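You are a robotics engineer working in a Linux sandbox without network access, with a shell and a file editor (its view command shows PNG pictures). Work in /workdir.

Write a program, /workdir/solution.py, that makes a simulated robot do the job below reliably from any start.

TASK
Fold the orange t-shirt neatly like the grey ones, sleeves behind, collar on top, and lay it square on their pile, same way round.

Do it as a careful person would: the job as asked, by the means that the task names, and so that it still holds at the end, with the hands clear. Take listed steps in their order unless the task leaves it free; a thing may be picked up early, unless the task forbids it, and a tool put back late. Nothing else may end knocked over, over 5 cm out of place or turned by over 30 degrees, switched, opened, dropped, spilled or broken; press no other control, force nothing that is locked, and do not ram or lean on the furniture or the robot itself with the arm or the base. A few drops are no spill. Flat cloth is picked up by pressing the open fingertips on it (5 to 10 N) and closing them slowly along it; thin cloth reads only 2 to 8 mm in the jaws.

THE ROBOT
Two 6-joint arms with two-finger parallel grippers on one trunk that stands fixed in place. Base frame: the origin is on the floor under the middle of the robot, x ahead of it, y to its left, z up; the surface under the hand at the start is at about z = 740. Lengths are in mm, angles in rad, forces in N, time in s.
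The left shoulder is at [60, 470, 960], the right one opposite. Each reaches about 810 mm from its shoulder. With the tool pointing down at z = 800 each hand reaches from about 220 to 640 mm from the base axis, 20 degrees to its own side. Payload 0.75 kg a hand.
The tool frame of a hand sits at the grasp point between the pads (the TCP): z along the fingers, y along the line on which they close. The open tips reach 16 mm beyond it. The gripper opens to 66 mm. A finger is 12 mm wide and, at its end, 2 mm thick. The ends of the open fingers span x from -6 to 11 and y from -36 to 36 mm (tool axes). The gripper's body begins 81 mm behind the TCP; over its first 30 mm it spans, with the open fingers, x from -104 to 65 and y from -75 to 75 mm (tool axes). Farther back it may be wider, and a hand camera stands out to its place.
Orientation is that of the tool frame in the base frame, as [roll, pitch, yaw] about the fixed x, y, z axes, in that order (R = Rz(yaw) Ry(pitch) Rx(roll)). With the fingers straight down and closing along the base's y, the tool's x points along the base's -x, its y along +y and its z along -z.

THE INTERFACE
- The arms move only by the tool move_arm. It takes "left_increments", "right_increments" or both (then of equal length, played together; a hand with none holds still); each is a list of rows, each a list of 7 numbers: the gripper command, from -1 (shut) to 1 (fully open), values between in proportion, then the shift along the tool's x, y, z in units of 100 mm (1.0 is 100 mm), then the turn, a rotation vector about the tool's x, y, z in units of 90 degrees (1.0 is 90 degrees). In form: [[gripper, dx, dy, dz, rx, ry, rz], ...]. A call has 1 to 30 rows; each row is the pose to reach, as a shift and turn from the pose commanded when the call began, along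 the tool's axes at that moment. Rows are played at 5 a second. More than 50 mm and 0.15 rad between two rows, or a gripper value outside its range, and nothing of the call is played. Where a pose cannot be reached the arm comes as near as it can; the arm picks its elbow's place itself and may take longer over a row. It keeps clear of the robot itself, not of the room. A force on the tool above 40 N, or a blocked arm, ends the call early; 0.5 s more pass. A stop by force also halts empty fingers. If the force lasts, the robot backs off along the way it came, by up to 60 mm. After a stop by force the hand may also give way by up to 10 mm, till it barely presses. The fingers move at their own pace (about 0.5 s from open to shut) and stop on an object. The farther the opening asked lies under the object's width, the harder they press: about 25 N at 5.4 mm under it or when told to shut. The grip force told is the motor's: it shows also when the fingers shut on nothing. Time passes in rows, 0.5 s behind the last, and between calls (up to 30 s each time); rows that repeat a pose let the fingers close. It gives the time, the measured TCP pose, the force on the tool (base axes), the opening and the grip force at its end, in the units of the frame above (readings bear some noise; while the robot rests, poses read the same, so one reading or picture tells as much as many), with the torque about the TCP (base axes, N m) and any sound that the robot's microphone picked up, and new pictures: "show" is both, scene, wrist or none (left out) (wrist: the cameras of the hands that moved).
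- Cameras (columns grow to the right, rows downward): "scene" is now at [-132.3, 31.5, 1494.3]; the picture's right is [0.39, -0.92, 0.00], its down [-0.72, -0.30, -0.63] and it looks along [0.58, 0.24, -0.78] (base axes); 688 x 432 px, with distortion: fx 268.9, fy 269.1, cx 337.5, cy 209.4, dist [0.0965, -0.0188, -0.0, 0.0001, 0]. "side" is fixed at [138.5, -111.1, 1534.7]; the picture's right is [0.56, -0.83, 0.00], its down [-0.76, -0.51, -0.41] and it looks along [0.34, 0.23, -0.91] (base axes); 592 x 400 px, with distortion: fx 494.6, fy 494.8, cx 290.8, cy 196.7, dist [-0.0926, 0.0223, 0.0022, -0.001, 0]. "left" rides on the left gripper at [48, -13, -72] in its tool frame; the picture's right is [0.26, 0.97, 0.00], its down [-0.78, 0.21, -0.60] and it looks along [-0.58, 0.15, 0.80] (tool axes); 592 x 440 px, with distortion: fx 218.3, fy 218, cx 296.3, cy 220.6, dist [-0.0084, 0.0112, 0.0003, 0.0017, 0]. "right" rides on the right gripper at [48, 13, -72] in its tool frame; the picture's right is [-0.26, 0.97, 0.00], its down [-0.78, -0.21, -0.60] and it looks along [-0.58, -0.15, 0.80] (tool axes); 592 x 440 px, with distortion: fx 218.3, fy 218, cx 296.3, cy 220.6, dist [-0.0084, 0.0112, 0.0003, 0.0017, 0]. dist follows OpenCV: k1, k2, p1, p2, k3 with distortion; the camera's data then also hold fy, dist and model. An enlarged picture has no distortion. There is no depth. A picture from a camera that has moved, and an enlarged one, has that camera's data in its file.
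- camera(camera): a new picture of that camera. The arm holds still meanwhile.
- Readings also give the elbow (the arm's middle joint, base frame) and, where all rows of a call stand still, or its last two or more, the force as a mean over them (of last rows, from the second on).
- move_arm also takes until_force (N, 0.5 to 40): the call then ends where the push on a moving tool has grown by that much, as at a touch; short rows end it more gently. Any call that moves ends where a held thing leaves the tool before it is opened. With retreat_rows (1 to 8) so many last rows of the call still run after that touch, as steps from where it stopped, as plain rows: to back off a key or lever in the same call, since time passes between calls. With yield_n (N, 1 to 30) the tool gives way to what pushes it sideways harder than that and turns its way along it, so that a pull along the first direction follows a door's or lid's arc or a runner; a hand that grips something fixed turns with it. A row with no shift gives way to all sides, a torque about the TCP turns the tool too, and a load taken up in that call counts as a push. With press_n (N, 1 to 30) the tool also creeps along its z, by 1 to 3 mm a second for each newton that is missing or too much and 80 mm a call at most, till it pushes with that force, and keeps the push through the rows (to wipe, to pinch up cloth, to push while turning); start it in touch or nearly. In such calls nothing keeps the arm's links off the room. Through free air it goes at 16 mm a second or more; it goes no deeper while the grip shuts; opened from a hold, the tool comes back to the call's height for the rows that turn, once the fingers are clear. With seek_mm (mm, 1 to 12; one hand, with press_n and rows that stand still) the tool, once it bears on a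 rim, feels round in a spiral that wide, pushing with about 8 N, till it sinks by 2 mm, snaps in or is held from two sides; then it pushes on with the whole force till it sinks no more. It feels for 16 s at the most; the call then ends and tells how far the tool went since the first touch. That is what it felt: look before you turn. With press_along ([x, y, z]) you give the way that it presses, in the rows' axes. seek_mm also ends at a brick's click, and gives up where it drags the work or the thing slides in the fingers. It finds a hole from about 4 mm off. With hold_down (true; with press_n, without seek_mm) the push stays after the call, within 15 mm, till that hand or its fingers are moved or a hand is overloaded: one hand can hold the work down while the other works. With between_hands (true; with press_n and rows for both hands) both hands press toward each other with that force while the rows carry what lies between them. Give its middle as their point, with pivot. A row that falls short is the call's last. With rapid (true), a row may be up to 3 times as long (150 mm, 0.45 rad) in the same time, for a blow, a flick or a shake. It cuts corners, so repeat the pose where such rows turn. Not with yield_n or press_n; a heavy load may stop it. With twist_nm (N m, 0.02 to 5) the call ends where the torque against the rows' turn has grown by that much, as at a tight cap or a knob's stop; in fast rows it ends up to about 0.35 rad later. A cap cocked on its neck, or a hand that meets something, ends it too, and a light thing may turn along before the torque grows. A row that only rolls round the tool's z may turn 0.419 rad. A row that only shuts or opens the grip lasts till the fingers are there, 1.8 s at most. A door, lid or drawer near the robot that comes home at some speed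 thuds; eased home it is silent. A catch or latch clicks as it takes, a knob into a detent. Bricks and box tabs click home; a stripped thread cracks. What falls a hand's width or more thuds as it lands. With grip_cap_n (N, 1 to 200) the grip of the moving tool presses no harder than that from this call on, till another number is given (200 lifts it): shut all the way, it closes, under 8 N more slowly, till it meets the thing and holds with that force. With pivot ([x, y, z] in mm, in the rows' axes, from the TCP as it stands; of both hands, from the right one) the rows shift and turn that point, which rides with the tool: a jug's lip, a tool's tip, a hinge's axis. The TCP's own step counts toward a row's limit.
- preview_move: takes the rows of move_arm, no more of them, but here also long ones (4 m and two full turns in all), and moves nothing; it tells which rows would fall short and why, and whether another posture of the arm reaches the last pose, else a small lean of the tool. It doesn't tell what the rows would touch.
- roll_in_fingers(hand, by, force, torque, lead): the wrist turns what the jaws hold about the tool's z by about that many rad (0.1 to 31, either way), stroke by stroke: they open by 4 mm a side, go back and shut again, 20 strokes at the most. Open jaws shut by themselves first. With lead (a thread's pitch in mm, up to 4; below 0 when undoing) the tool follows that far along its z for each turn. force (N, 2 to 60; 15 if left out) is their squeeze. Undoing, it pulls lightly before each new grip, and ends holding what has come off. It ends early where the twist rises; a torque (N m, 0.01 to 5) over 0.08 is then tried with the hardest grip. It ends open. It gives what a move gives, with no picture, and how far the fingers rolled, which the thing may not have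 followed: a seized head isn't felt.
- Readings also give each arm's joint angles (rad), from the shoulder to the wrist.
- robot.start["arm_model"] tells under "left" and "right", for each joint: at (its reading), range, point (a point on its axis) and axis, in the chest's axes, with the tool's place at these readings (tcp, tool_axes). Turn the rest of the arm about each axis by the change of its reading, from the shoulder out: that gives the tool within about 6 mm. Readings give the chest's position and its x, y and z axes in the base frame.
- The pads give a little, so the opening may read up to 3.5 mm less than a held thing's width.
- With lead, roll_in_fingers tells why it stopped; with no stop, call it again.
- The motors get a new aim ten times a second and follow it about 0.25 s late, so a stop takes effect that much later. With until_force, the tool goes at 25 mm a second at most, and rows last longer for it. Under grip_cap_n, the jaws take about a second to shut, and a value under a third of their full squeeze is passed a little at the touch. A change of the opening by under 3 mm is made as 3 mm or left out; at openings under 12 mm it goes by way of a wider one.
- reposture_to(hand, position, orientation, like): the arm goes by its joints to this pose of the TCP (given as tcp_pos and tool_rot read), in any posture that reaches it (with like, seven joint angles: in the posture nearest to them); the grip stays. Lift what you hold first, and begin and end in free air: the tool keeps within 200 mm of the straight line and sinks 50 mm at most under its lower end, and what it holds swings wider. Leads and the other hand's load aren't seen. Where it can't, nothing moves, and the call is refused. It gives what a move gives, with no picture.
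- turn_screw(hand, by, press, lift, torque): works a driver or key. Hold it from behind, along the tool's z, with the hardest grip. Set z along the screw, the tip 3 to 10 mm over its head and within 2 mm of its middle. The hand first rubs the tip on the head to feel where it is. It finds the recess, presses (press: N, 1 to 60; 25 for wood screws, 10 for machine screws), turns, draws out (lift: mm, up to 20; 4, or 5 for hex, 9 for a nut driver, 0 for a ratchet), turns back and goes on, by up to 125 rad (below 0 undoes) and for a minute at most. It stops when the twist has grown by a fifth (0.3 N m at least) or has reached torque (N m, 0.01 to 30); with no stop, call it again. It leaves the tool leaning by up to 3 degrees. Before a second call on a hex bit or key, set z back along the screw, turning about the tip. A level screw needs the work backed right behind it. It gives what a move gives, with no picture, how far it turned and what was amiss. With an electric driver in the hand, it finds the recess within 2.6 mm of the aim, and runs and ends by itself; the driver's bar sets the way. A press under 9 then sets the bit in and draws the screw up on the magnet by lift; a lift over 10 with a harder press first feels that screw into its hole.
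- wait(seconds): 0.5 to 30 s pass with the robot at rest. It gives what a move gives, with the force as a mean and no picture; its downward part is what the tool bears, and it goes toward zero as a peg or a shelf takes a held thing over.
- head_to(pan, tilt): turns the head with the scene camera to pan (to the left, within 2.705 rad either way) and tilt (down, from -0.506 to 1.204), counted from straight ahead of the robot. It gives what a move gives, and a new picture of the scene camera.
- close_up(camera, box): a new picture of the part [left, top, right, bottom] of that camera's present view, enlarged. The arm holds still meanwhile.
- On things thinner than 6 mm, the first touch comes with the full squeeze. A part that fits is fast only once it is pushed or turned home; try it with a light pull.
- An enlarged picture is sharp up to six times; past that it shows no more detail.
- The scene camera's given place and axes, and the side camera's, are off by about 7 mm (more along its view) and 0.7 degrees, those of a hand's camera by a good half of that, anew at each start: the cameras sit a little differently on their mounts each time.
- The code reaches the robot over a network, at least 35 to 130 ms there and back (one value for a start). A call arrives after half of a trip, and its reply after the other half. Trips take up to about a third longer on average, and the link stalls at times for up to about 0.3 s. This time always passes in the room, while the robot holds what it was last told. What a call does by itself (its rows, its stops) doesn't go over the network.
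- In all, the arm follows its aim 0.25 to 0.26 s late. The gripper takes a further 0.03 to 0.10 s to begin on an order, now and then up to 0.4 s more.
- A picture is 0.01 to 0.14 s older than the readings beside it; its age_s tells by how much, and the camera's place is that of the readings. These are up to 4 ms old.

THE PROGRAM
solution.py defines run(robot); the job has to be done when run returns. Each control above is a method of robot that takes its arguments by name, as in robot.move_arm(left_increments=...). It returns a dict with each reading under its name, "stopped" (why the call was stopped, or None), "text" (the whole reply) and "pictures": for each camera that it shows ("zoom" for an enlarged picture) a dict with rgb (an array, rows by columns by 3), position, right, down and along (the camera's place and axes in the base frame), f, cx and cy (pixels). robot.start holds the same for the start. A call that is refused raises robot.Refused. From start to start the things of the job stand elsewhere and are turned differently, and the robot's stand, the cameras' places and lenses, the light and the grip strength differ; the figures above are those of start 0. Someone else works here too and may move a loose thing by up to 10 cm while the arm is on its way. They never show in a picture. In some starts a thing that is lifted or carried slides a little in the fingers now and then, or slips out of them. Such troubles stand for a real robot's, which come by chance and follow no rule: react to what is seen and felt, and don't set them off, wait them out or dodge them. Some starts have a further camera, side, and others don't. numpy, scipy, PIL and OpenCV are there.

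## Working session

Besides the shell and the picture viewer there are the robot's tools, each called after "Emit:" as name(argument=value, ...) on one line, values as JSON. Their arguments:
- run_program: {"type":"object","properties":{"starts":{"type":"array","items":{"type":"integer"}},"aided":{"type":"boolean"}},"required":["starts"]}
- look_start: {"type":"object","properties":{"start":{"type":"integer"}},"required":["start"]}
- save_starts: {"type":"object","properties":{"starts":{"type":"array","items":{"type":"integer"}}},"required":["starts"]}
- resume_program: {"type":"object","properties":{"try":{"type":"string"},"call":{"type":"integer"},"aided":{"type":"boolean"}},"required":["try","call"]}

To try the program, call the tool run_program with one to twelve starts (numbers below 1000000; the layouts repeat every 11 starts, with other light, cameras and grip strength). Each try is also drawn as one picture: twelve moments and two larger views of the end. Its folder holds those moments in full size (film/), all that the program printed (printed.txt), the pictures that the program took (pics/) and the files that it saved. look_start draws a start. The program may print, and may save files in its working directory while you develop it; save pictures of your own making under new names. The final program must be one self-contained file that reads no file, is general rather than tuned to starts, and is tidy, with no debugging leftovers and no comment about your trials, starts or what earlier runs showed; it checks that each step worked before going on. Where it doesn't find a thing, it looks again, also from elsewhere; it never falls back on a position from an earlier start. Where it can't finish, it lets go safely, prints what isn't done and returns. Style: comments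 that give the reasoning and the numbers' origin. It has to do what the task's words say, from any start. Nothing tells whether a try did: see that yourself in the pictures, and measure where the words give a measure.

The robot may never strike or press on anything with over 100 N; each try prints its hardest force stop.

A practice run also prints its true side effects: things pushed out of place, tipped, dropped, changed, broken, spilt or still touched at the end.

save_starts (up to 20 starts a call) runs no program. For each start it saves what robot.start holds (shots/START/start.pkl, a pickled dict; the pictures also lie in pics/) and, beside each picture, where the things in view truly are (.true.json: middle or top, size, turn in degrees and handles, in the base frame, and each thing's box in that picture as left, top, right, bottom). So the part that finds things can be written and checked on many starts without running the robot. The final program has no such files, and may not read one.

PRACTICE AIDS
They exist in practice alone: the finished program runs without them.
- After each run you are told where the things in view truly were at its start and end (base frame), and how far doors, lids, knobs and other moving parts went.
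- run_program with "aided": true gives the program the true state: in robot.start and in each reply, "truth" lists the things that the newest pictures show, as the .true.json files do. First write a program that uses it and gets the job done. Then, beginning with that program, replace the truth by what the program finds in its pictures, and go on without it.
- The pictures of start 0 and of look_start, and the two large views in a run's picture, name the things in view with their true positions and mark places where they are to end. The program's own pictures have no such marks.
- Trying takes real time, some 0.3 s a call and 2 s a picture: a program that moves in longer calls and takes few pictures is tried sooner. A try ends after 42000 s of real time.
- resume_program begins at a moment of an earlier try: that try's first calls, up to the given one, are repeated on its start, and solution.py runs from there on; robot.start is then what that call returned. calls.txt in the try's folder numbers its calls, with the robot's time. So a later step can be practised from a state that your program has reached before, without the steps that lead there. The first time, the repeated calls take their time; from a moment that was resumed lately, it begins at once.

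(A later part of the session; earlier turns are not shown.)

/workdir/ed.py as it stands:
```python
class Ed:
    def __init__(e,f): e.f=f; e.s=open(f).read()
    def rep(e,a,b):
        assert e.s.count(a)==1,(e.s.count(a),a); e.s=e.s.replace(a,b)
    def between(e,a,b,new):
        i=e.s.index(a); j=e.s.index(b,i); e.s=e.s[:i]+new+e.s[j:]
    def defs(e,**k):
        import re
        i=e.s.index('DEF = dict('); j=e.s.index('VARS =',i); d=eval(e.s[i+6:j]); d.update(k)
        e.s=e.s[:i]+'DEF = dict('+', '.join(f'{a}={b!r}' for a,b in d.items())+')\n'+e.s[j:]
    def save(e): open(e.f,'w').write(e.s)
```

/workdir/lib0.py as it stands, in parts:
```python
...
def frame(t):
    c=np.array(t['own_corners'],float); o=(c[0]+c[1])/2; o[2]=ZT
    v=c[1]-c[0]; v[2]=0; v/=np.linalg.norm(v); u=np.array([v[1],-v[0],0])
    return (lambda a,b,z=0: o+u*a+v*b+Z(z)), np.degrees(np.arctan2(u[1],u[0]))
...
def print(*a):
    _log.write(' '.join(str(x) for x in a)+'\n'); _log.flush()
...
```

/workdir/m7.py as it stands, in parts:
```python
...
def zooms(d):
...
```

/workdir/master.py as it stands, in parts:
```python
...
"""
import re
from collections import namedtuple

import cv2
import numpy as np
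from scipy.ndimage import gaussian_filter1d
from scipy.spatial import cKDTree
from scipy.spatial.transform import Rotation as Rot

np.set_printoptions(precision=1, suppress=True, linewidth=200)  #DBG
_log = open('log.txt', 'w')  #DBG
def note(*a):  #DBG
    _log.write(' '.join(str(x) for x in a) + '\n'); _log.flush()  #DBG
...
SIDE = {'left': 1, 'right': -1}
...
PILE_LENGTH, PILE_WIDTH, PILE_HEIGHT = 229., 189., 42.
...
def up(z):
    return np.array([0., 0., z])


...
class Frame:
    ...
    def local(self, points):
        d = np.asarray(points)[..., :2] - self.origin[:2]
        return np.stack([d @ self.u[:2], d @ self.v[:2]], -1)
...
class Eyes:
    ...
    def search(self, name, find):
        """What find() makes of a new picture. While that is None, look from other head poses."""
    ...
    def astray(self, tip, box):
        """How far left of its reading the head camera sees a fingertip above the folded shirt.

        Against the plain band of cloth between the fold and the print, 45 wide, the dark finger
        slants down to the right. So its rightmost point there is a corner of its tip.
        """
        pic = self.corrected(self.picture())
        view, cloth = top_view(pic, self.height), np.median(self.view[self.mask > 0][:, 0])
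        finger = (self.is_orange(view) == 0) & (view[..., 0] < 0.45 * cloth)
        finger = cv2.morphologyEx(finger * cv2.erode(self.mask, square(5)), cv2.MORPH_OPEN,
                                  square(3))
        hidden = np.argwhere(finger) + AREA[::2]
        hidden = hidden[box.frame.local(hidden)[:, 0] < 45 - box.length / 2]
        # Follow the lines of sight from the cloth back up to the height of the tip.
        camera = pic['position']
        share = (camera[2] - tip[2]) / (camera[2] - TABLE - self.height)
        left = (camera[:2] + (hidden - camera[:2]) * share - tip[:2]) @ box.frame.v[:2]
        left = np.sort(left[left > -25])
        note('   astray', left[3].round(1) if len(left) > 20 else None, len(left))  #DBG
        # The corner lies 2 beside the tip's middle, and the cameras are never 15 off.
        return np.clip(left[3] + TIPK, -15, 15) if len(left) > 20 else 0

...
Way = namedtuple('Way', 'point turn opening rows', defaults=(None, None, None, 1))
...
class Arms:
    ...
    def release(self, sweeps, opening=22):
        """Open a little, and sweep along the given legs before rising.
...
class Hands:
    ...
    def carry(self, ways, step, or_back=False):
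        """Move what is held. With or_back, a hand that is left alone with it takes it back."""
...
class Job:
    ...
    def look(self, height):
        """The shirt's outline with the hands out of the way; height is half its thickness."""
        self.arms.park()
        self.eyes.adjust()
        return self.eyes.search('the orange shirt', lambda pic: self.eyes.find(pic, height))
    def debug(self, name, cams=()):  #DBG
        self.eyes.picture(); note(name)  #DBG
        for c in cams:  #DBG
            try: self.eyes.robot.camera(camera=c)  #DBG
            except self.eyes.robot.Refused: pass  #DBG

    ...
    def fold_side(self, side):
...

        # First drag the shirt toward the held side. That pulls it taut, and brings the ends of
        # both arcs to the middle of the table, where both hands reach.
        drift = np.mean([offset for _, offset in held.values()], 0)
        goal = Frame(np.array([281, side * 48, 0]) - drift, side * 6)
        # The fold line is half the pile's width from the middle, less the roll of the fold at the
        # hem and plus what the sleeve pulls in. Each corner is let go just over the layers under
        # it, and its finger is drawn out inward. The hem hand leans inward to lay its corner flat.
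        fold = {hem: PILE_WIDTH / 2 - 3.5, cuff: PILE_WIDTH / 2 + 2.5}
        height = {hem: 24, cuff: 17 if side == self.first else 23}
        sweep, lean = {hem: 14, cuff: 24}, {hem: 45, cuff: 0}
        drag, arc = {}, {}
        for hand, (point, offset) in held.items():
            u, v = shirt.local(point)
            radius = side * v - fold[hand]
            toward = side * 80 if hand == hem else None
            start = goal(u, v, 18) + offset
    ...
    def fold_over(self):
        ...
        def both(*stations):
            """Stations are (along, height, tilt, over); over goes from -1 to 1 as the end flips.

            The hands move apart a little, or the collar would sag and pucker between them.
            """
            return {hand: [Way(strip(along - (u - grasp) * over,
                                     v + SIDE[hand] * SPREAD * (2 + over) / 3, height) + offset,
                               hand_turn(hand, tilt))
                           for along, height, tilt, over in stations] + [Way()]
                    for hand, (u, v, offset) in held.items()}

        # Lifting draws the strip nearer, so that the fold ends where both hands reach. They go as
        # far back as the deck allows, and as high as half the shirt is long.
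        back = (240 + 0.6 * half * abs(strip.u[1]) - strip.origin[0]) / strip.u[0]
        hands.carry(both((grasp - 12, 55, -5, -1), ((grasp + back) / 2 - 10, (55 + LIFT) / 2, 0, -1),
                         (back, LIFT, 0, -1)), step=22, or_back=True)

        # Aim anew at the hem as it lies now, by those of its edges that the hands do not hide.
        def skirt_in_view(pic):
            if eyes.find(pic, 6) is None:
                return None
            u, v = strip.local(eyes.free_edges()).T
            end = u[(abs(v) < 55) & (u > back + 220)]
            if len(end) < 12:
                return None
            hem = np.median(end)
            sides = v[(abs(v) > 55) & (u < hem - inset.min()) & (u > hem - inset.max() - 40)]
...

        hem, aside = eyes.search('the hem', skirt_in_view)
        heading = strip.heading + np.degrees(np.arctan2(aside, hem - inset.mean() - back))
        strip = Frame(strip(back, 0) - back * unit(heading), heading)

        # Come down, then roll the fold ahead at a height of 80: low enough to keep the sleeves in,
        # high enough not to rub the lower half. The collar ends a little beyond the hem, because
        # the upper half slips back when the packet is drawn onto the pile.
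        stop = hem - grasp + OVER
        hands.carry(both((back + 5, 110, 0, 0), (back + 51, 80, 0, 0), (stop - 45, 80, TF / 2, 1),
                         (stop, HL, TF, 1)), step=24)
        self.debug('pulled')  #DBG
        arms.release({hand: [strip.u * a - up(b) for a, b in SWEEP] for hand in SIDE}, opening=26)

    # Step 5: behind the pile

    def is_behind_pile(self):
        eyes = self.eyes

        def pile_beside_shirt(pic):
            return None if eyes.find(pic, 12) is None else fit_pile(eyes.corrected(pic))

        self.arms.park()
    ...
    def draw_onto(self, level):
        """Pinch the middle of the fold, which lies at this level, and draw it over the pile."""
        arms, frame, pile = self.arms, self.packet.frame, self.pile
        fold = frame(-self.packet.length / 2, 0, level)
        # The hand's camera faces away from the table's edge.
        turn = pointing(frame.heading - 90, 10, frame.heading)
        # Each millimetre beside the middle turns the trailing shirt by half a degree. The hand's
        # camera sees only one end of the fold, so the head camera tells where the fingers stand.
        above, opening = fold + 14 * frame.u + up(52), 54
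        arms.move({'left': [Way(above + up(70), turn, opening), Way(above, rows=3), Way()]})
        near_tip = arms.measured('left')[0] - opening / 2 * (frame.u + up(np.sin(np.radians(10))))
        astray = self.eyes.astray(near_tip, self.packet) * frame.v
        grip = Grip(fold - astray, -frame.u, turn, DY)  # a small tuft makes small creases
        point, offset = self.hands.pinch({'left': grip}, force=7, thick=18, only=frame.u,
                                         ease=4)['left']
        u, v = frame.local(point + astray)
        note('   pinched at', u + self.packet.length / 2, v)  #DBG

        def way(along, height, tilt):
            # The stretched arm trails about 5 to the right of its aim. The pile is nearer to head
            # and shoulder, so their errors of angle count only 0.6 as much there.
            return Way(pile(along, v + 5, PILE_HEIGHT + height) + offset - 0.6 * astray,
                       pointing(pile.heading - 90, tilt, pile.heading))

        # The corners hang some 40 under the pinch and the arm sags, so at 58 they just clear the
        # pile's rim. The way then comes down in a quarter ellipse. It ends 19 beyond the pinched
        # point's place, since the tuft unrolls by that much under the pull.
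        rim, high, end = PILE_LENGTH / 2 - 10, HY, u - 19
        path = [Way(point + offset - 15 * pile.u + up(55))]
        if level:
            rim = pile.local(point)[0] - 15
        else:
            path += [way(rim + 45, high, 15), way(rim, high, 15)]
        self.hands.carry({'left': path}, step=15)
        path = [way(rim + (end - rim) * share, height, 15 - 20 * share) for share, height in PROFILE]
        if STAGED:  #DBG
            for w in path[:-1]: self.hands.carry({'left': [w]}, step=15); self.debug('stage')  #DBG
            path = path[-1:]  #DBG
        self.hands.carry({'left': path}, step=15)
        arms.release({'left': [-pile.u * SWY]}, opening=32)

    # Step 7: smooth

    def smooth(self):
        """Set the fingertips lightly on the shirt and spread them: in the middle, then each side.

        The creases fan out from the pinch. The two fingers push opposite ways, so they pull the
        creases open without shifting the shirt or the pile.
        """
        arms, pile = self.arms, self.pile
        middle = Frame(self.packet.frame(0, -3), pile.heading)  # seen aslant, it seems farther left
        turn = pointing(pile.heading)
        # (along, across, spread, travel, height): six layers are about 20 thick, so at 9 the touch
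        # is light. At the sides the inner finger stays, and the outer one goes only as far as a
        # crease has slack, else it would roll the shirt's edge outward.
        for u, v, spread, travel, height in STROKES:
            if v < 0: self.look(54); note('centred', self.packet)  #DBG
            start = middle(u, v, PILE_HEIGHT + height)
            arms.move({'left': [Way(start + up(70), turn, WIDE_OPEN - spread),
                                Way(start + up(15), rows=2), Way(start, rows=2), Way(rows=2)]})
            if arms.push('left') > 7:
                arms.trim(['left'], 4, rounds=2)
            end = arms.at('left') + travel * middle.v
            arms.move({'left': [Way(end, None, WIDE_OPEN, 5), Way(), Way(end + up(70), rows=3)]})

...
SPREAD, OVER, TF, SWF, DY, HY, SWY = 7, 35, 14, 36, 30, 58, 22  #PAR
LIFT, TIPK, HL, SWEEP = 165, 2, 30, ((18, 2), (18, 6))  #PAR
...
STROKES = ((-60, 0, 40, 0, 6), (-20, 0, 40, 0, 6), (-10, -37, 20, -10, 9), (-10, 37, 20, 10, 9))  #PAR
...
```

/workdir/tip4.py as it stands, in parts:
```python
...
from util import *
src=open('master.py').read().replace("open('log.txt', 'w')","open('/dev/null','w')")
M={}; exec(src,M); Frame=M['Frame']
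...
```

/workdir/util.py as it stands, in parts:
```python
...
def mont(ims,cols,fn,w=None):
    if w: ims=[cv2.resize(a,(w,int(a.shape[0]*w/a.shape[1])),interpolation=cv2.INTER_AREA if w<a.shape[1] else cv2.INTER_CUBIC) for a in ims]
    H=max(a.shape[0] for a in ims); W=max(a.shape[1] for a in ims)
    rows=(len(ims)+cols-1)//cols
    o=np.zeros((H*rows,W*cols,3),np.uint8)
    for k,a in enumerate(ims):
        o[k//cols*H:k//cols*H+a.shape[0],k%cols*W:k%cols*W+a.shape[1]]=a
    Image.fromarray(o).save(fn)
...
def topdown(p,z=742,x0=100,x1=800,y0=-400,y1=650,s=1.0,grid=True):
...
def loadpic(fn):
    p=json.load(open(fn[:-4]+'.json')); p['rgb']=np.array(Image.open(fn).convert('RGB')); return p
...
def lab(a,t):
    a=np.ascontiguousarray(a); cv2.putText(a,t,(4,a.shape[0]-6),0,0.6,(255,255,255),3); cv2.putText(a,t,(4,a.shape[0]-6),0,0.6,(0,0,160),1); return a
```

View /workdir/tmp/a.png

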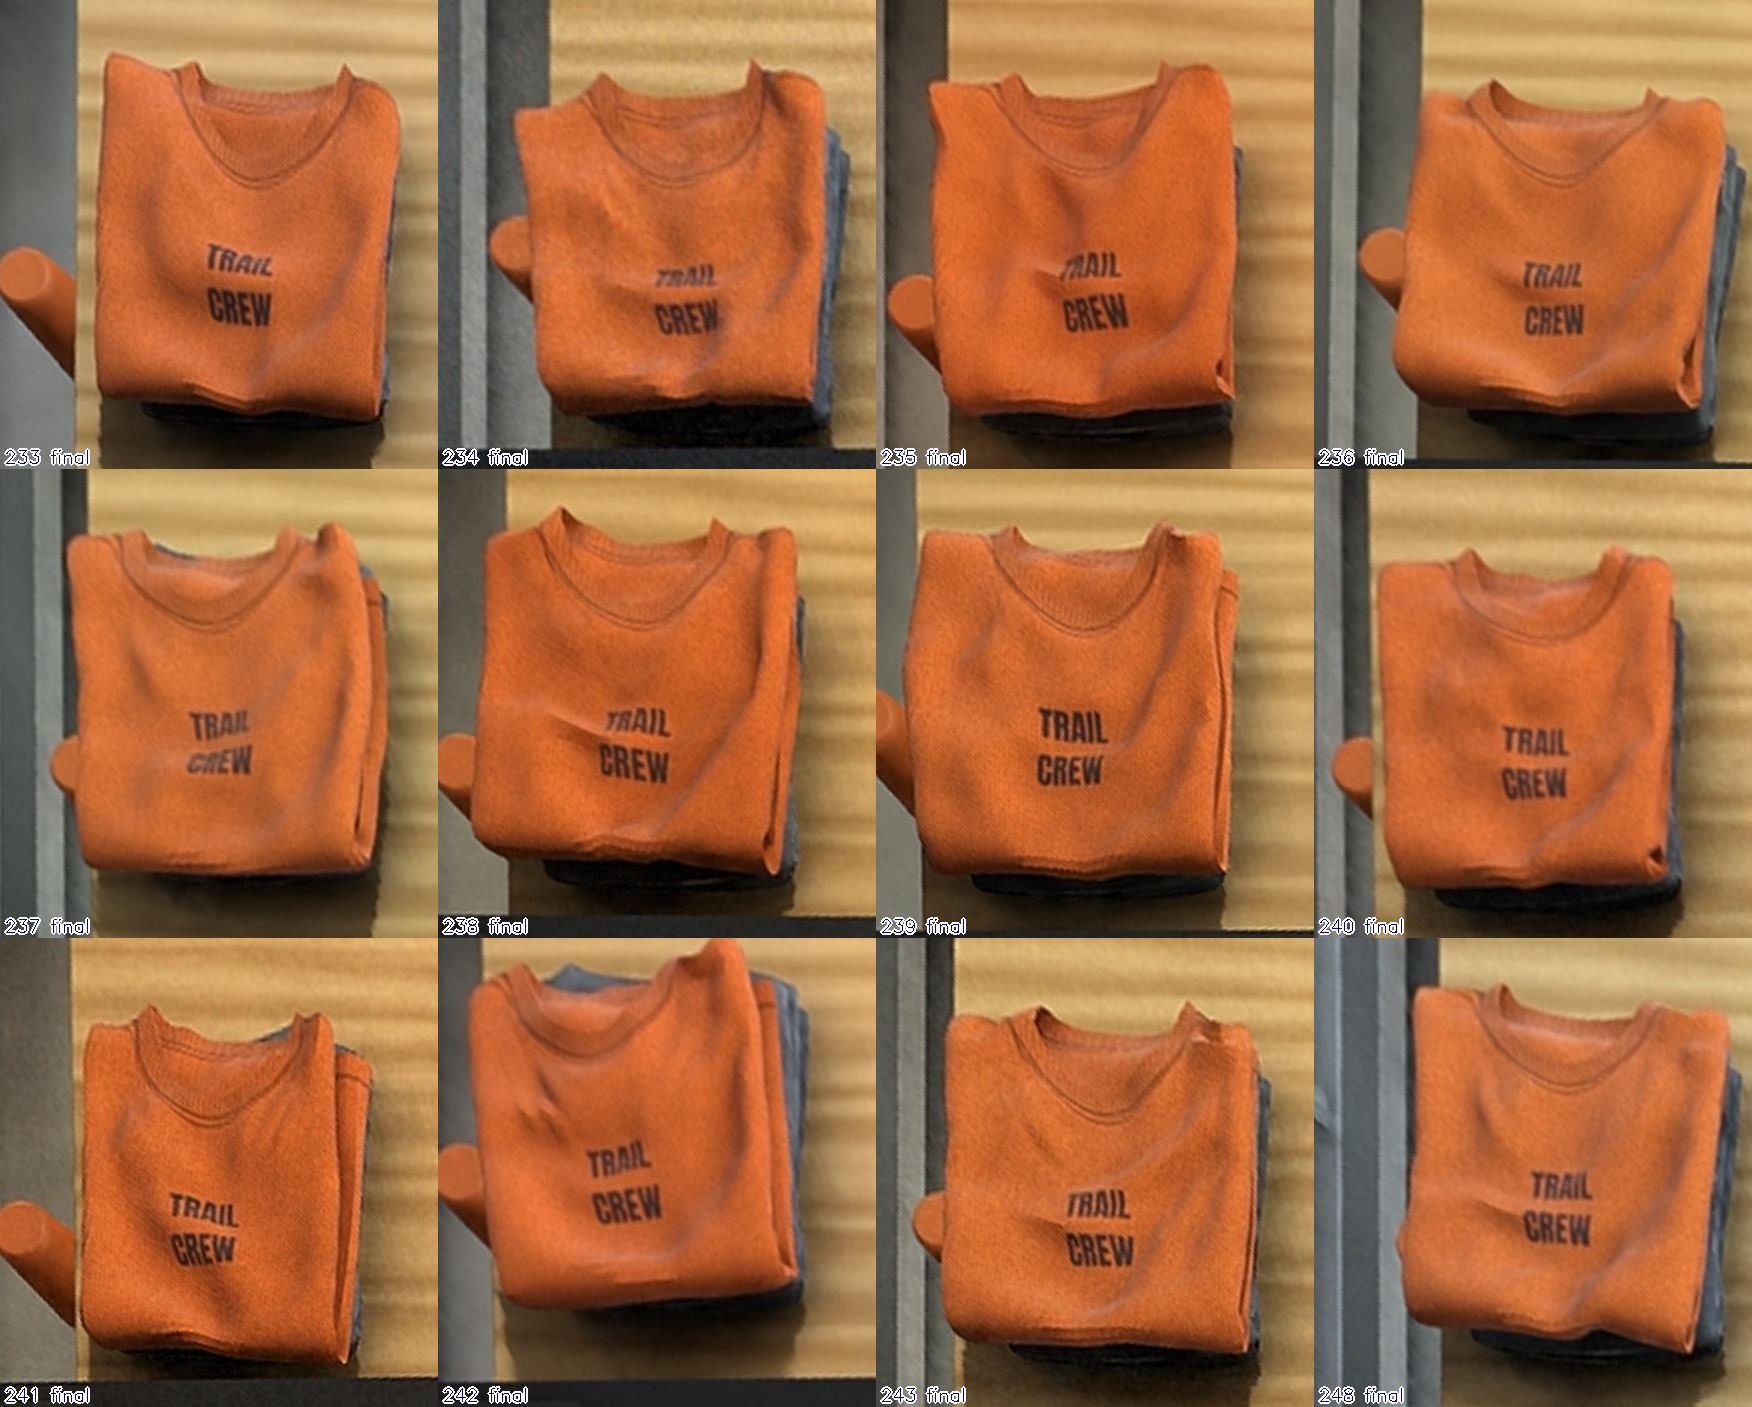

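```bash
cd /workdir && python3 - <<'E'
import m7,glob,re
from util import *
ims=[]
for d in sorted(glob.glob('runs/046_start*')):
    for l,f,c in m7.zooms(d):
        if l.startswith('shifted'): x,y,h=map(float,re.search(r'F\((-?\d+),(-?\d+),(-?[\d.]+)\)',l).groups())
        if l.startswith('   astray'):
            a=topdown(loadpic(f),z=753,x0=x-150,x1=x+10,y0=y-100,y1=y+120,s=1.95,grid=False); ims.append(lab(a,d[-3:]+l.strip()[6:]))
mont(ims,4,'tmp/a.png')
E
```

```text
(no output)
```

View /workdir/tmp/a.png

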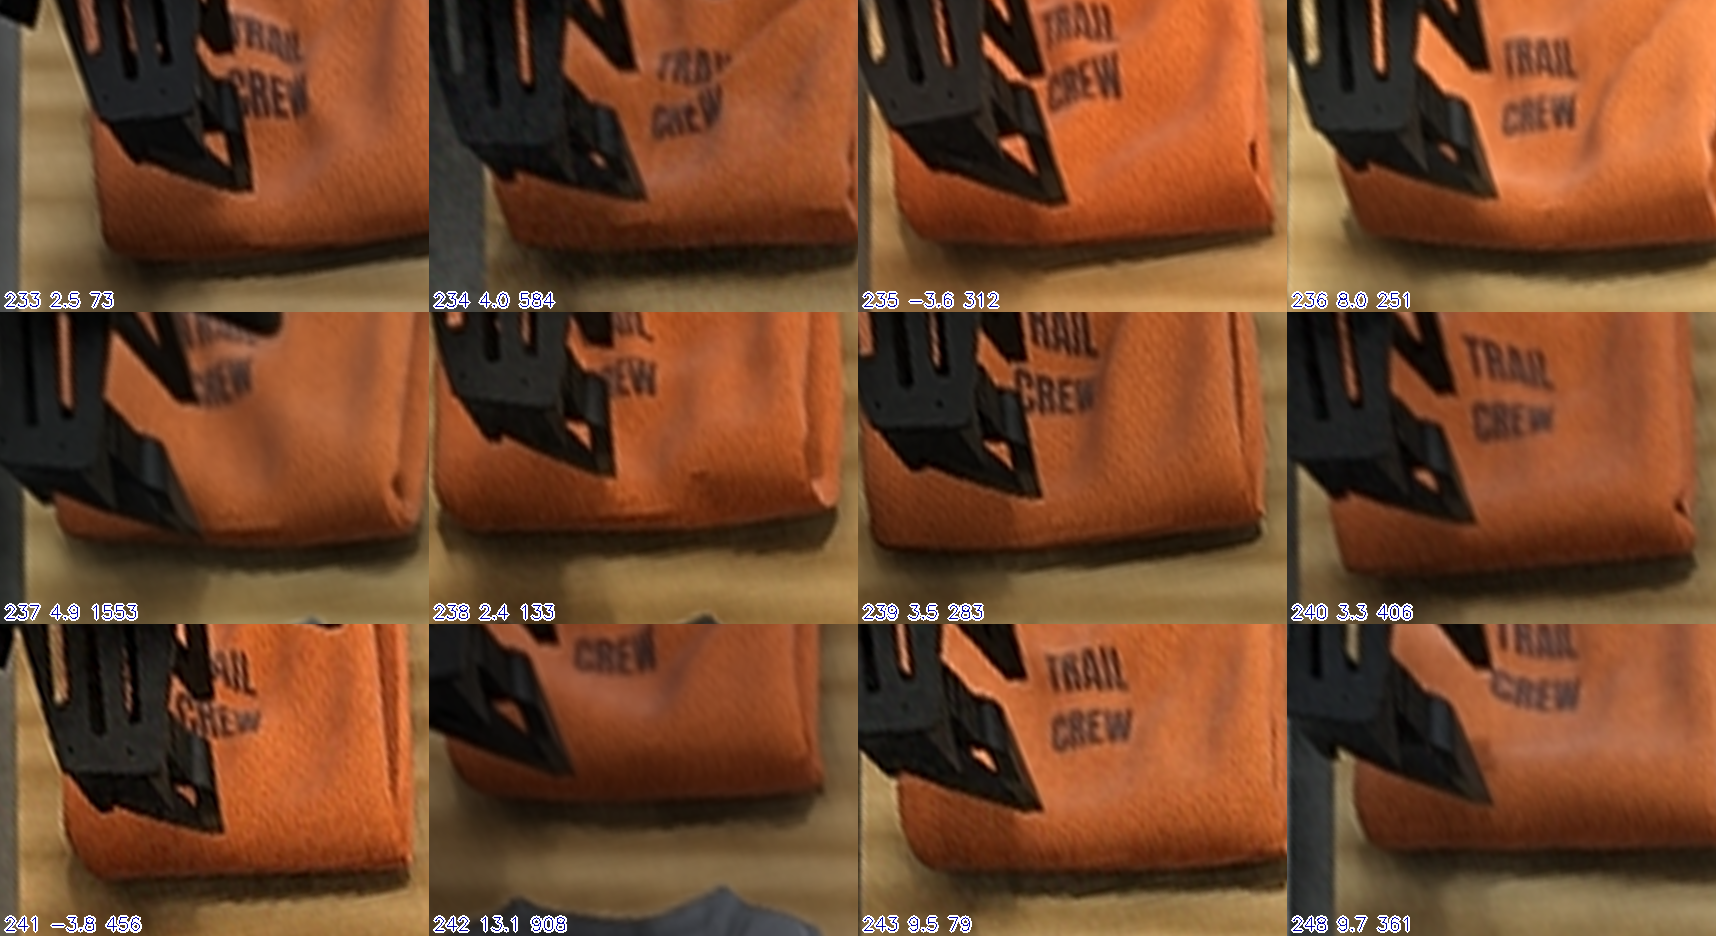

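```bash
cd /workdir && python3 - <<'E'
import glob,re,collections,numpy as np
W=collections.defaultdict(list)
for d in sorted(glob.glob('runs/03[24]_start*')+glob.glob('runs/04[56]_start*')):
    s=int(d.split('start')[1]); t=open(d+'/log.txt').read()
    a=re.findall(r'axis \S+ (\d+) (\d+)',t)[-1]; f=re.findall(r'final \S+ (\d+)x(\d+)',t); sh=re.findall(r'shifted \S+ (\d+)x(\d+)',t)[-1]
    W[s%11].append(f"{s}: {a[0]}/{a[1]} sh{sh[1]} f{f[-1][1] if f else '-'}")
for k in sorted(W): print(k,' | '.join(W[k]))
E
python3 m7.py 046 241,242,237 'shirt:1:744,shirt:-1:744,strip:0:747,packet:-1:760,shifted:-1:760' 260,200 5 tmp/a.png 1750
```

```text
0 198: 202/180 sh205 f219 | 209: 193/187 sh205 f208 | 220: 185/180 sh198 f205 | 231: 193/182 sh200 f200 | 242: 184/170 sh193 f195
1 199: 202/181 sh210 f218 | 210: 191/183 sh203 f204 | 221: 186/180 sh193 f196 | 232: 183/180 sh194 f193 | 243: 187/189 sh205 f204
2 200: 201/185 sh201 f220 | 211: 195/187 sh199 f198 | 222: 187/184 sh194 f195 | 233: 180/182 sh185 f190
3 201: 188/192 sh207 f211 | 212: 180/172 sh184 f184 | 223: 188/179 sh194 f198 | 234: 190/177 sh190 f192
4 202: 191/184 sh193 f218 | 213: 190/188 sh196 f203 | 224: 186/181 sh196 f198 | 235: 183/179 sh193 f195
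5 203: 184/204 sh208 f205 | 214: 187/200 sh207 f206 | 225: 186/202 sh211 f196 | 236: 184/191 sh200 f203
6 204: 201/186 sh211 f223 | 215: 179/167 sh184 f184 | 226: 178/174 sh194 f195 | 237: 181/179 sh194 f202 | 248: 190/181 sh199 f195
7 194: 188/196 sh203 f203 | 205: 201/186 sh206 f216 | 216: 189/188 sh204 f203 | 227: 191/182 sh199 f195 | 238: 196/188 sh206 f203
8 195: 189/190 sh203 f216 | 206: 196/187 sh204 f207 | 228: 179/181 sh191 f206 | 239: 185/191 sh204 f210
9 196: 179/180 sh189 f193 | 207: 185/188 sh197 f195 | 229: 179/173 sh182 f183 | 240: 180/173 sh192 f191
10 197: 189/182 sh195 f219 | 208: 183/172 sh186 f190 | 230: 175/161 sh178 f179 | 241: 160/176 sh180 f180
```

View /workdir/tmp/a.png

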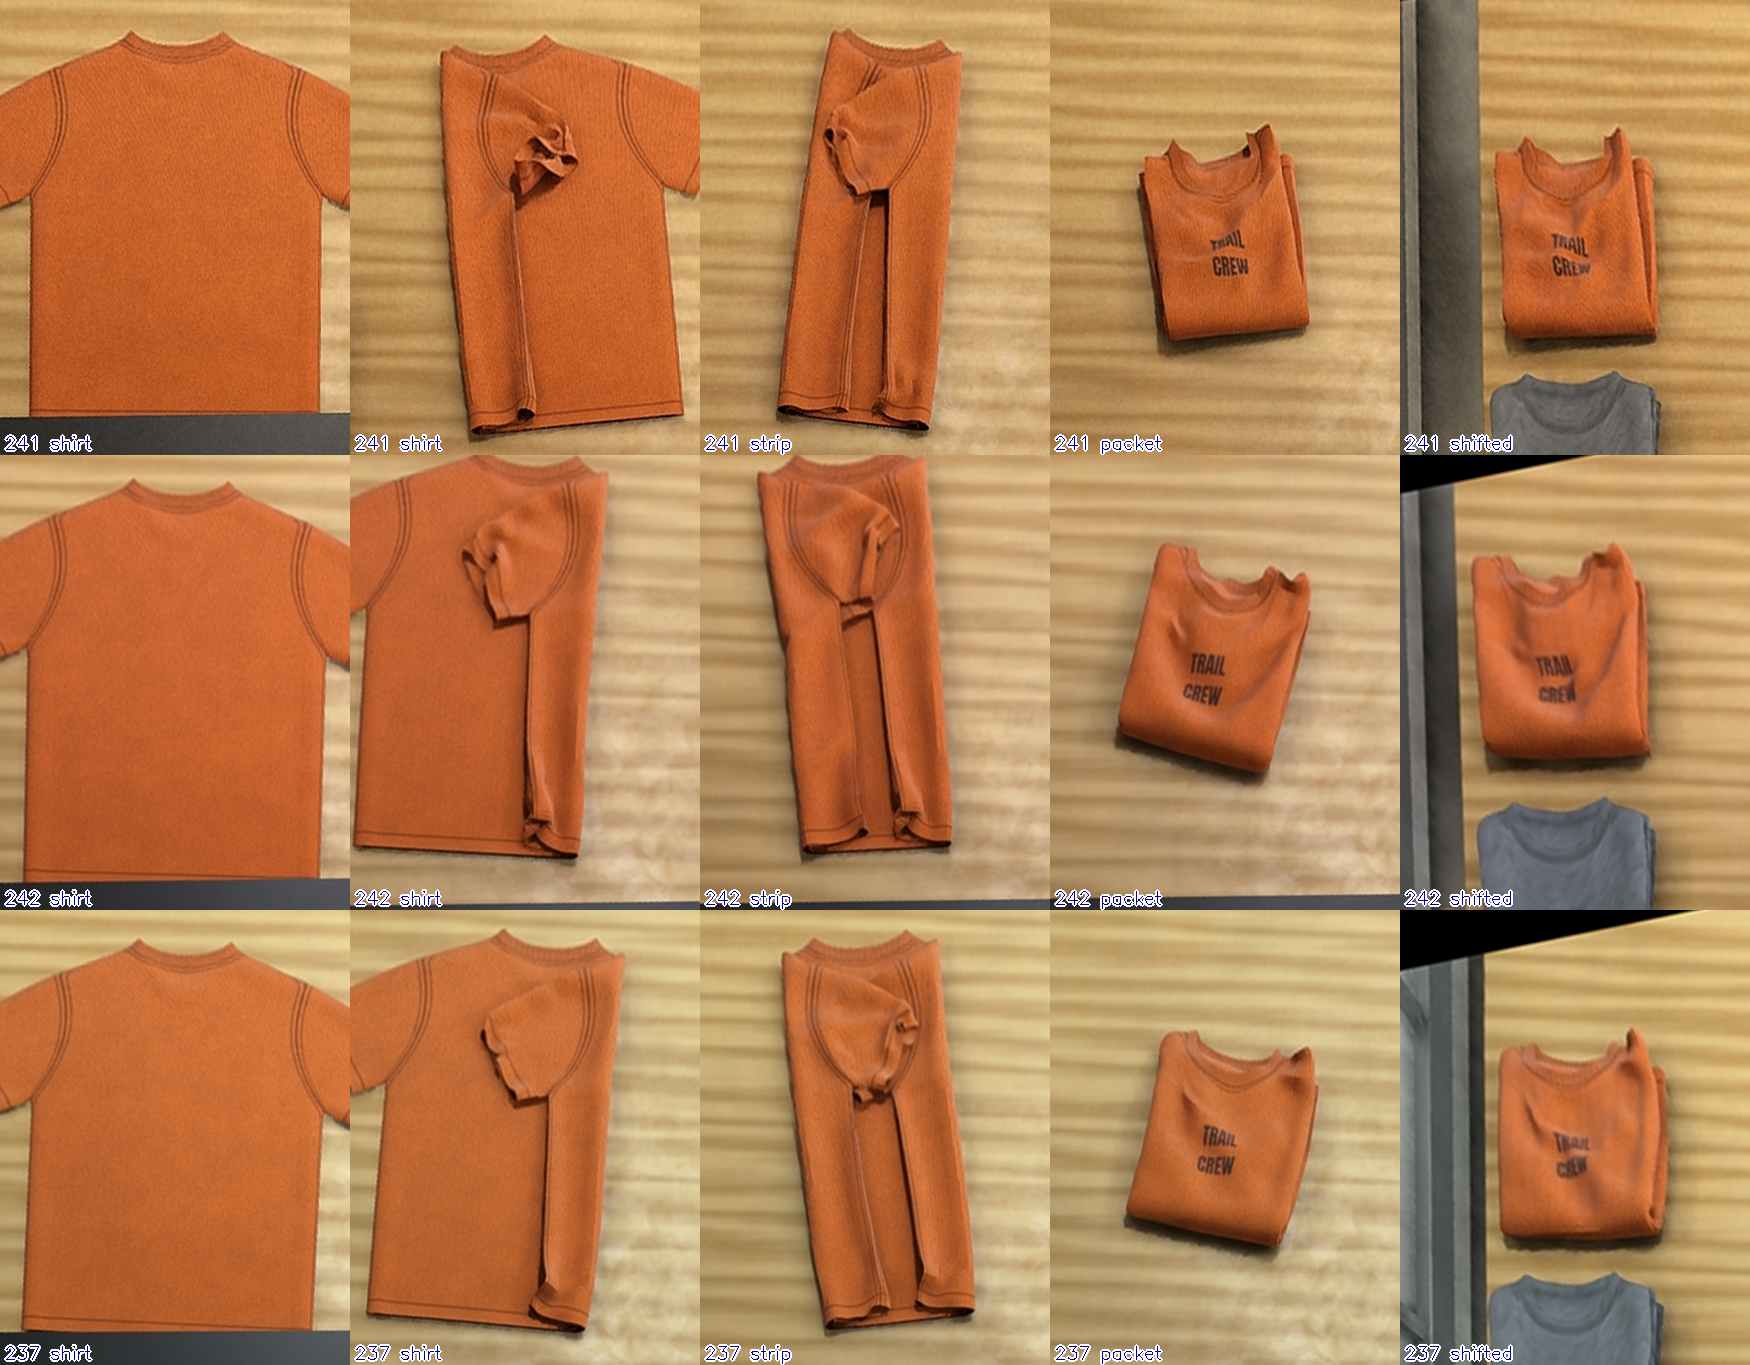

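```bash
cd /workdir && cp master.py master_046.py && python3 - <<'E'
from ed import Ed
import re
e=Ed('master.py')
e.rep("fold = {hem: PILE_WIDTH / 2 - 3.5, cuff: PILE_WIDTH / 2 + 2.5}","fold = {hem: PILE_WIDTH / 2 - 2, cuff: PILE_WIDTH / 2 + 4}")
# fingertip sighting
e.rep("between the fold and the print, 45 wide, the dark finger","between the fold and the print, 50 wide, the dark finger")
e.rep("< 45 - box.length / 2]","< 50 - box.length / 2]")
e.rep('''        # The corner lies 2 beside the tip's middle, and the cameras are never 15 off.
        return np.clip(left[3] + TIPK, -15, 15) if len(left) > 20 else 0''','''        # The fourth point is safe from specks, but lies about 3 inside the blurred tip. Camera and
        # arm together are not more than 15 off.
        return np.clip(left[3] - 3, -15, 15) if len(left) > 20 else 0''')
e.rep("fold + 14 * frame.u + up(52), 54","fold + 9 * frame.u + up(52), 54")
e.rep("turn, DY)  # a small tuft","turn, 30)  # a small tuft")
# half fold
e.rep("The hands move apart a little, or the collar would sag and pucker between them.","The hands move apart by 7 each, or the collar would sag and pucker between them.")
e.rep("SIDE[hand] * SPREAD * (2 + over) / 3","SIDE[hand] * 7 * (2 + over) / 3")
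e.between("        # Lifting draws the strip nearer","        # Aim anew at the hem",'''        # Lifting draws the strip nearer, so that the fold ends where both hands reach. They go as
        # far back as the deck allows. At a height of 165 the cuffs still rest on the strip; if they
        # hung free, they would topple outward.
        back = (240 + 0.6 * half * abs(strip.u[1]) - strip.origin[0]) / strip.u[0]
        hands.carry(both((grasp - 12, 55, -5, -1), ((grasp + back) / 2 - 10, 110, 0, -1),
                         (back, 165, 0, -1)), step=22, or_back=True)

''')
e.between("        stop = hem - grasp + OVER","    # Step 5",'''        stop = hem - grasp + 35
        hands.carry(both((back + 5, 110, 0, 0), (back + 51, 80, 0, 0), (stop - 45, 80, 7, 1),
                         (stop, 30, 14, 1)), step=24)
        self.debug('pulled')  #DBG
        # Sinking as they go, the fingers uncurl the shoulders; any lower and they would drag them.
        sweep = [18 * strip.u - up(2), 18 * strip.u - up(6)]
        arms.release({hand: sweep for hand in SIDE}, opening=26)

''')
e.between("        # The corners hang some 40 under","    # Step 7",'''        # The corners hang some 40 under the pinch and the arm sags, so at 58 they just clear the
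        # pile's rim. The way ends 16 beyond the pinched point's place, since the tuft unrolls by
        # that much under the pull.
        rim, end = PILE_LENGTH / 2 - 10, u - 16
        path = [Way(point + offset - 15 * pile.u + up(55))]
        if level:
            rim = pile.local(point)[0] - 15
        else:
            path += [way(rim + 45, 58, 15), way(rim, 58, 15)]
        self.hands.carry({'left': path}, step=15)
        # Over the pile the hand rises to 96 and bears most of the shirt while its tail climbs the
        # rim. Dragged flat over the rim, the shirt would take the grey ones along.
        hump = ((0.2, 66), (0.4, 86), (0.6, 96), (0.78, 78), (0.92, 46), (1, 18))
        path = [way(rim + (end - rim) * share, height, 15 - 20 * share) for share, height in hump]
        self.hands.carry({'left': path}, step=15)
        arms.release({'left': [-22 * pile.u]}, opening=32)

''')
e.rep("        for u, v, spread, travel, height in STROKES:\n            if v < 0: self.look(54); note('centred', self.packet)  #DBG\n",
"""        strokes = ((-60, 0, 40, 0, 6), (-20, 0, 40, 0, 6),
                   (-10, -37, 20, -10, 9), (-10, 37, 20, 10, 9))
        for u, v, spread, travel, height in strokes:
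""")
e.s='\n'.join(l for l in e.s.split('\n') if not l.endswith('#PAR') and not l.startswith('STAGED'))
e.save()
open('build.py','w').write('''import re
s='\\n'.join(l for l in open('master.py').read().split('\\n') if not l.endswith('#DBG'))
open('solution.py','w').write(s.rstrip()+'\\n')
for i,l in enumerate(s.split('\\n'),1):
    if len(l)>100: print('long',i,l)
''')
E
python3 build.py; python3 -m pyflakes solution.py 2>&1 | head; python3 -m py_compile solution.py; python3 fake7.py master 194,198 2>&1 | tail -4; grep -n "note\|debug\|DBG\|PAR" solution.py | grep -v PARKED; sed -n 1,50p solution.py; tail -175 solution.py
```

```text
long 336         """The points of the outline that border on wood, and not on a hand in front of the shirt."""
python3.13: No module named pyflakes
Done. The folded shirt lies on the pile: 226 x 184 mm, turned by 2 degrees, within 8 mm of the edges of the pile, 0 mm sticking out.
194 183 ['   hem 448 123 sides [(47, np.float64(-0.0)), (47, np.float64(-0.0))] grasp 54']
Done. The folded shirt lies on the pile: 226 x 184 mm, turned by 2 degrees, within 8 mm of the edges of the pile, 0 mm sticking out.
198 182 ['   hem 448 123 sides [(47, np.float64(0.0)), (47, np.float64(0.0))] grasp 54']
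"""Fold the orange t-shirt like the grey ones and lay it on their pile.

The shirt lies on its front with the collar away from the robot. The plan:

1. Slide it away from the robot until both hands can take its hem.
2. Fold each side in, sleeve and all, which leaves a strip as wide as the grey shirts.
3. Turn the strip round on the table, so that the collar is the near end.
4. Lift the collar end and lay it over onto the hem. Now the front is up, the sleeves are
   behind it and the collar points away from the robot, as on the pile.
5. Slide this packet behind the pile, in line with it.
6. Draw it onto the pile by the middle of its fold; only the left hand reaches there.
7. Smooth out the creases that a single grip leaves.

Each step is checked in a picture of the head camera and repeated if it has not worked.
Lengths are in mm, forces in N, angles in degrees. A heading counts from the base's x toward its y.
"""
import re
from collections import namedtuple

import cv2
import numpy as np
from scipy.ndimage import gaussian_filter1d
from scipy.spatial import cKDTree
from scipy.spatial.transform import Rotation as Rot

# The robot, from its description.
SIDE = {'left': 1, 'right': -1}
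SHOULDER = {'left': np.array([60., 470, 960]), 'right': np.array([60., -470, 960])}
TIP = np.array([2.5, 0, 16.])  # the middle of the fingertips, in the tool's frame
WIDE_OPEN = 66
DOWN = Rot.from_euler('xyz', [np.pi, 0, np.pi])
TABLE = 741.  # the top and one layer of cloth; every touch is then trimmed by force
# From the arm model: the wrist lies 216 behind the fingertips, and the stretched arm holds it
# a little over 590 from the shoulder.
HAND_LENGTH, WRIST_REACH = 216., 590

# The garments, measured in the cameras' views of the table. The pattern is half the open shirt's
# outline as (from the hem, from the middle line): hem corner, armpit, cuff, shoulder, collar.
PILE_LENGTH, PILE_WIDTH, PILE_HEIGHT = 229., 189., 42.
HALF_PATTERN = [(0, 166.5), (259, 166.5), (245, 203), (337, 260), (346, 253), (409, 138),
                (438, 66), (451, 54), (438, 30), (433, 0)]
HEM_CORNER, CUFF_CORNER, SHIRT_LENGTH = (0, 166.5), (342, 257), 451.

# The task's measures of a neat fold.
SIZE_TOLERANCE, OVERHANG_TOLERANCE = 25, 15


class GiveUp(Exception):
    """The job cannot be finished."""

            end = u[(abs(v) < 55) & (u > back + 220)]
            if len(end) < 12:
                return None
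            hem = np.median(end)
            sides = v[(abs(v) > 55) & (u < hem - inset.min()) & (u > hem - inset.max() - 40)]
            off = sides - np.sign(sides) * np.ptp(skirt) / 2
            return hem, np.clip(np.median(off), -25, 25) if len(off) >= 12 else 0

        hem, aside = eyes.search('the hem', skirt_in_view)
        heading = strip.heading + np.degrees(np.arctan2(aside, hem - inset.mean() - back))
        strip = Frame(strip(back, 0) - back * unit(heading), heading)

        # Come down, then roll the fold ahead at a height of 80: low enough to keep the sleeves in,
        # high enough not to rub the lower half. The collar ends a little beyond the hem, because
        # the upper half slips back when the packet is drawn onto the pile.
        stop = hem - grasp + 35
        hands.carry(both((back + 5, 110, 0, 0), (back + 51, 80, 0, 0), (stop - 45, 80, 7, 1),
                         (stop, 30, 14, 1)), step=24)
        # Sinking as they go, the fingers uncurl the shoulders; any lower and they would drag them.
        sweep = [18 * strip.u - up(2), 18 * strip.u - up(6)]
        arms.release({hand: sweep for hand in SIDE}, opening=26)

    # Step 5: behind the pile

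    def is_behind_pile(self):
        eyes = self.eyes

        def pile_beside_shirt(pic):
            return None if eyes.find(pic, 12) is None else fit_pile(eyes.corrected(pic))

        self.arms.park()
        self.pile = eyes.search('the pile, or the shirt beside it,', pile_beside_shirt)
        self.hands.pile, self.packet = self.pile, fit_box(eyes.outline, 0)
        u, v = self.pile.local(self.packet.frame.origin)
        # A finger has to fit between them. The long pull brings the packet into line by itself.
        return (PILE_LENGTH + 35 < u < PILE_LENGTH + 120 and abs(v) < 40
                and abs(self.packet.frame.heading - self.pile.heading) < 25)

    def shift(self):
        """Press the open fingertips on the packet's middle and slide it, turning it on the way."""
        arms, packet, pile = self.arms, self.packet.frame, self.pile
        behind, beside = PILE_LENGTH + 61, PILE_WIDTH + 26
        u, v = pile.local(packet.origin)
        path = [pile(behind, 0)]
        if v < -beside and u < behind - 30:  # the straight way would brush the pile's corner
            path.insert(0, pile(behind - 15, -beside))
        yaw = bearing('left', (packet.origin + path[0]) / 2)
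        turn = in_reach('left', [packet.origin] + path, pointing(yaw), yaw, spare=12)
        force = 5
        self.hands.press_on({'left': Spot(packet.origin, turn, WIDE_OPEN)}, force, thick=16)
        touched = packet.local(arms.measured('left')[0])
        for k, point in enumerate(path, 1):
            angle = (pile.heading - packet.heading) * k / len(path)
            travel = flat(Frame(point, packet.heading + angle)(*touched) - arms.measured('left')[0])
            arms.move({'left': [Way(arms.at('left') + travel, spin(angle) * turn), Way(rows=2)]},
                      step=14)
            if k < len(path):
                arms.trim(['left'], force, rounds=2)
        arms.rise(['left'])

    # Step 6: onto the pile

    def is_on_pile(self):
        if self.pile is None:
            return False
        self.packet = fit_box(self.look(PILE_HEIGHT + 12), 0)
        return np.abs(self.pile.local(self.packet.frame.origin)).max() < SIZE_TOLERANCE + 10

    def put_on_pile(self):
        # After a slip the packet may lie partly on the pile. Sliding it back under pressure would
        # drag the grey shirts along, so it is taken again where it is.
        if self.pile:
            u, v = self.pile.local(self.packet.frame.origin)
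            if u < PILE_LENGTH - 15 and abs(v) < PILE_WIDTH / 2:
                return self.draw_onto(PILE_HEIGHT)
        self.until('bring the shirt behind the pile', self.is_behind_pile, self.shift)
        return self.draw_onto(0)

    def draw_onto(self, level):
        """Pinch the middle of the fold, which lies at this level, and draw it over the pile."""
        arms, frame, pile = self.arms, self.packet.frame, self.pile
        fold = frame(-self.packet.length / 2, 0, level)
        # The hand's camera faces away from the table's edge.
        turn = pointing(frame.heading - 90, 10, frame.heading)
        # Each millimetre beside the middle turns the trailing shirt by half a degree. The hand's
        # camera sees only one end of the fold, so the head camera tells where the fingers stand.
        above, opening = fold + 9 * frame.u + up(52), 54
        arms.move({'left': [Way(above + up(70), turn, opening), Way(above, rows=3), Way()]})
        near_tip = arms.measured('left')[0] - opening / 2 * (frame.u + up(np.sin(np.radians(10))))
        astray = self.eyes.astray(near_tip, self.packet) * frame.v
        grip = Grip(fold - astray, -frame.u, turn, 30)  # a small tuft makes small creases
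        point, offset = self.hands.pinch({'left': grip}, force=7, thick=18, only=frame.u,
                                         ease=4)['left']
        u, v = frame.local(point + astray)

        def way(along, height, tilt):
            # The stretched arm trails about 5 to the right of its aim. The pile is nearer to head
            # and shoulder, so their errors of angle count only 0.6 as much there.
            return Way(pile(along, v + 5, PILE_HEIGHT + height) + offset - 0.6 * astray,
                       pointing(pile.heading - 90, tilt, pile.heading))

        # The corners hang some 40 under the pinch and the arm sags, so at 58 they just clear the
        # pile's rim. The way ends 16 beyond the pinched point's place, since the tuft unrolls by
        # that much under the pull.
        rim, end = PILE_LENGTH / 2 - 10, u - 16
        path = [Way(point + offset - 15 * pile.u + up(55))]
        if level:
            rim = pile.local(point)[0] - 15
        else:
            path += [way(rim + 45, 58, 15), way(rim, 58, 15)]
        self.hands.carry({'left': path}, step=15)
        # Over the pile the hand rises to 96 and bears most of the shirt while its tail climbs the
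        # rim. Dragged flat over the rim, the shirt would take the grey ones along.
        hump = ((0.2, 66), (0.4, 86), (0.6, 96), (0.78, 78), (0.92, 46), (1, 18))
        path = [way(rim + (end - rim) * share, height, 15 - 20 * share) for share, height in hump]
        self.hands.carry({'left': path}, step=15)
        arms.release({'left': [-22 * pile.u]}, opening=32)

    # Step 7: smooth

    def smooth(self):
        """Set the fingertips lightly on the shirt and spread them: in the middle, then each side.

        The creases fan out from the pinch. The two fingers push opposite ways, so they pull the
        creases open without shifting the shirt or the pile.
        """
        arms, pile = self.arms, self.pile
        middle = Frame(self.packet.frame(0, -3), pile.heading)  # seen aslant, it seems farther left
        turn = pointing(pile.heading)
        # (along, across, spread, travel, height): six layers are about 20 thick, so at 9 the touch
        # is light. At the sides the inner finger stays, and the outer one goes only as far as a
        # crease has slack, else it would roll the shirt's edge outward.
        strokes = ((-60, 0, 40, 0, 6), (-20, 0, 40, 0, 6),
                   (-10, -37, 20, -10, 9), (-10, 37, 20, 10, 9))
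        for u, v, spread, travel, height in strokes:
            start = middle(u, v, PILE_HEIGHT + height)
            arms.move({'left': [Way(start + up(70), turn, WIDE_OPEN - spread),
                                Way(start + up(15), rows=2), Way(start, rows=2), Way(rows=2)]})
            if arms.push('left') > 7:
                arms.trim(['left'], 4, rounds=2)
            end = arms.at('left') + travel * middle.v
            arms.move({'left': [Way(end, None, WIDE_OPEN, 5), Way(), Way(end + up(70), rows=3)]})

    def inspect(self):
        """Measure the shirt against the pile under it, and say how it lies."""
        outline = self.look(PILE_HEIGHT + 12)
        frame, length, width = fit_box(outline, 0)
        # The left side is seen against the room, which has orange things of its own, and the slant
        # view adds about 10 to the width there.
        u, v = frame.local(outline).T
        sticks_out = max(np.abs(u).max() - length / 2, -v.min() - width / 2)
        corners = self.pile.local([frame(end * length / 2, side)
                                   for end in (-1, 1) for side in (-width / 2, width / 2 - 10)])
        off = np.abs(np.abs(corners) - [PILE_LENGTH / 2, PILE_WIDTH / 2]).max()
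        size = np.array([length, width - 10])
        measure = (f'{size[0]:.0f} x {size[1]:.0f} mm, turned by '
                   f'{frame.heading - self.pile.heading:.0f} degrees, within {off:.0f} mm of the '
                   f'edges of the pile, {sticks_out:.0f} mm sticking out')
        if (max(off, *abs(size - [PILE_LENGTH, PILE_WIDTH])) > SIZE_TOLERANCE
                or sticks_out > OVERHANG_TOLERANCE):
            raise GiveUp(f'the folded shirt is on the pile, but not neatly: {measure}')
        print(f'Done. The folded shirt lies on the pile: {measure}.')


def run(robot):
    job = Job(robot)
    try:
        job.do()
    except (GiveUp, Interrupted, robot.Refused) as reason:
        print(f'Not done: {reason}.')
        try:
            job.arms.let_go()
            job.arms.park()
        except (Interrupted, robot.Refused) as trouble:
            print(f'The hands could not be taken clear: {trouble}.')
```

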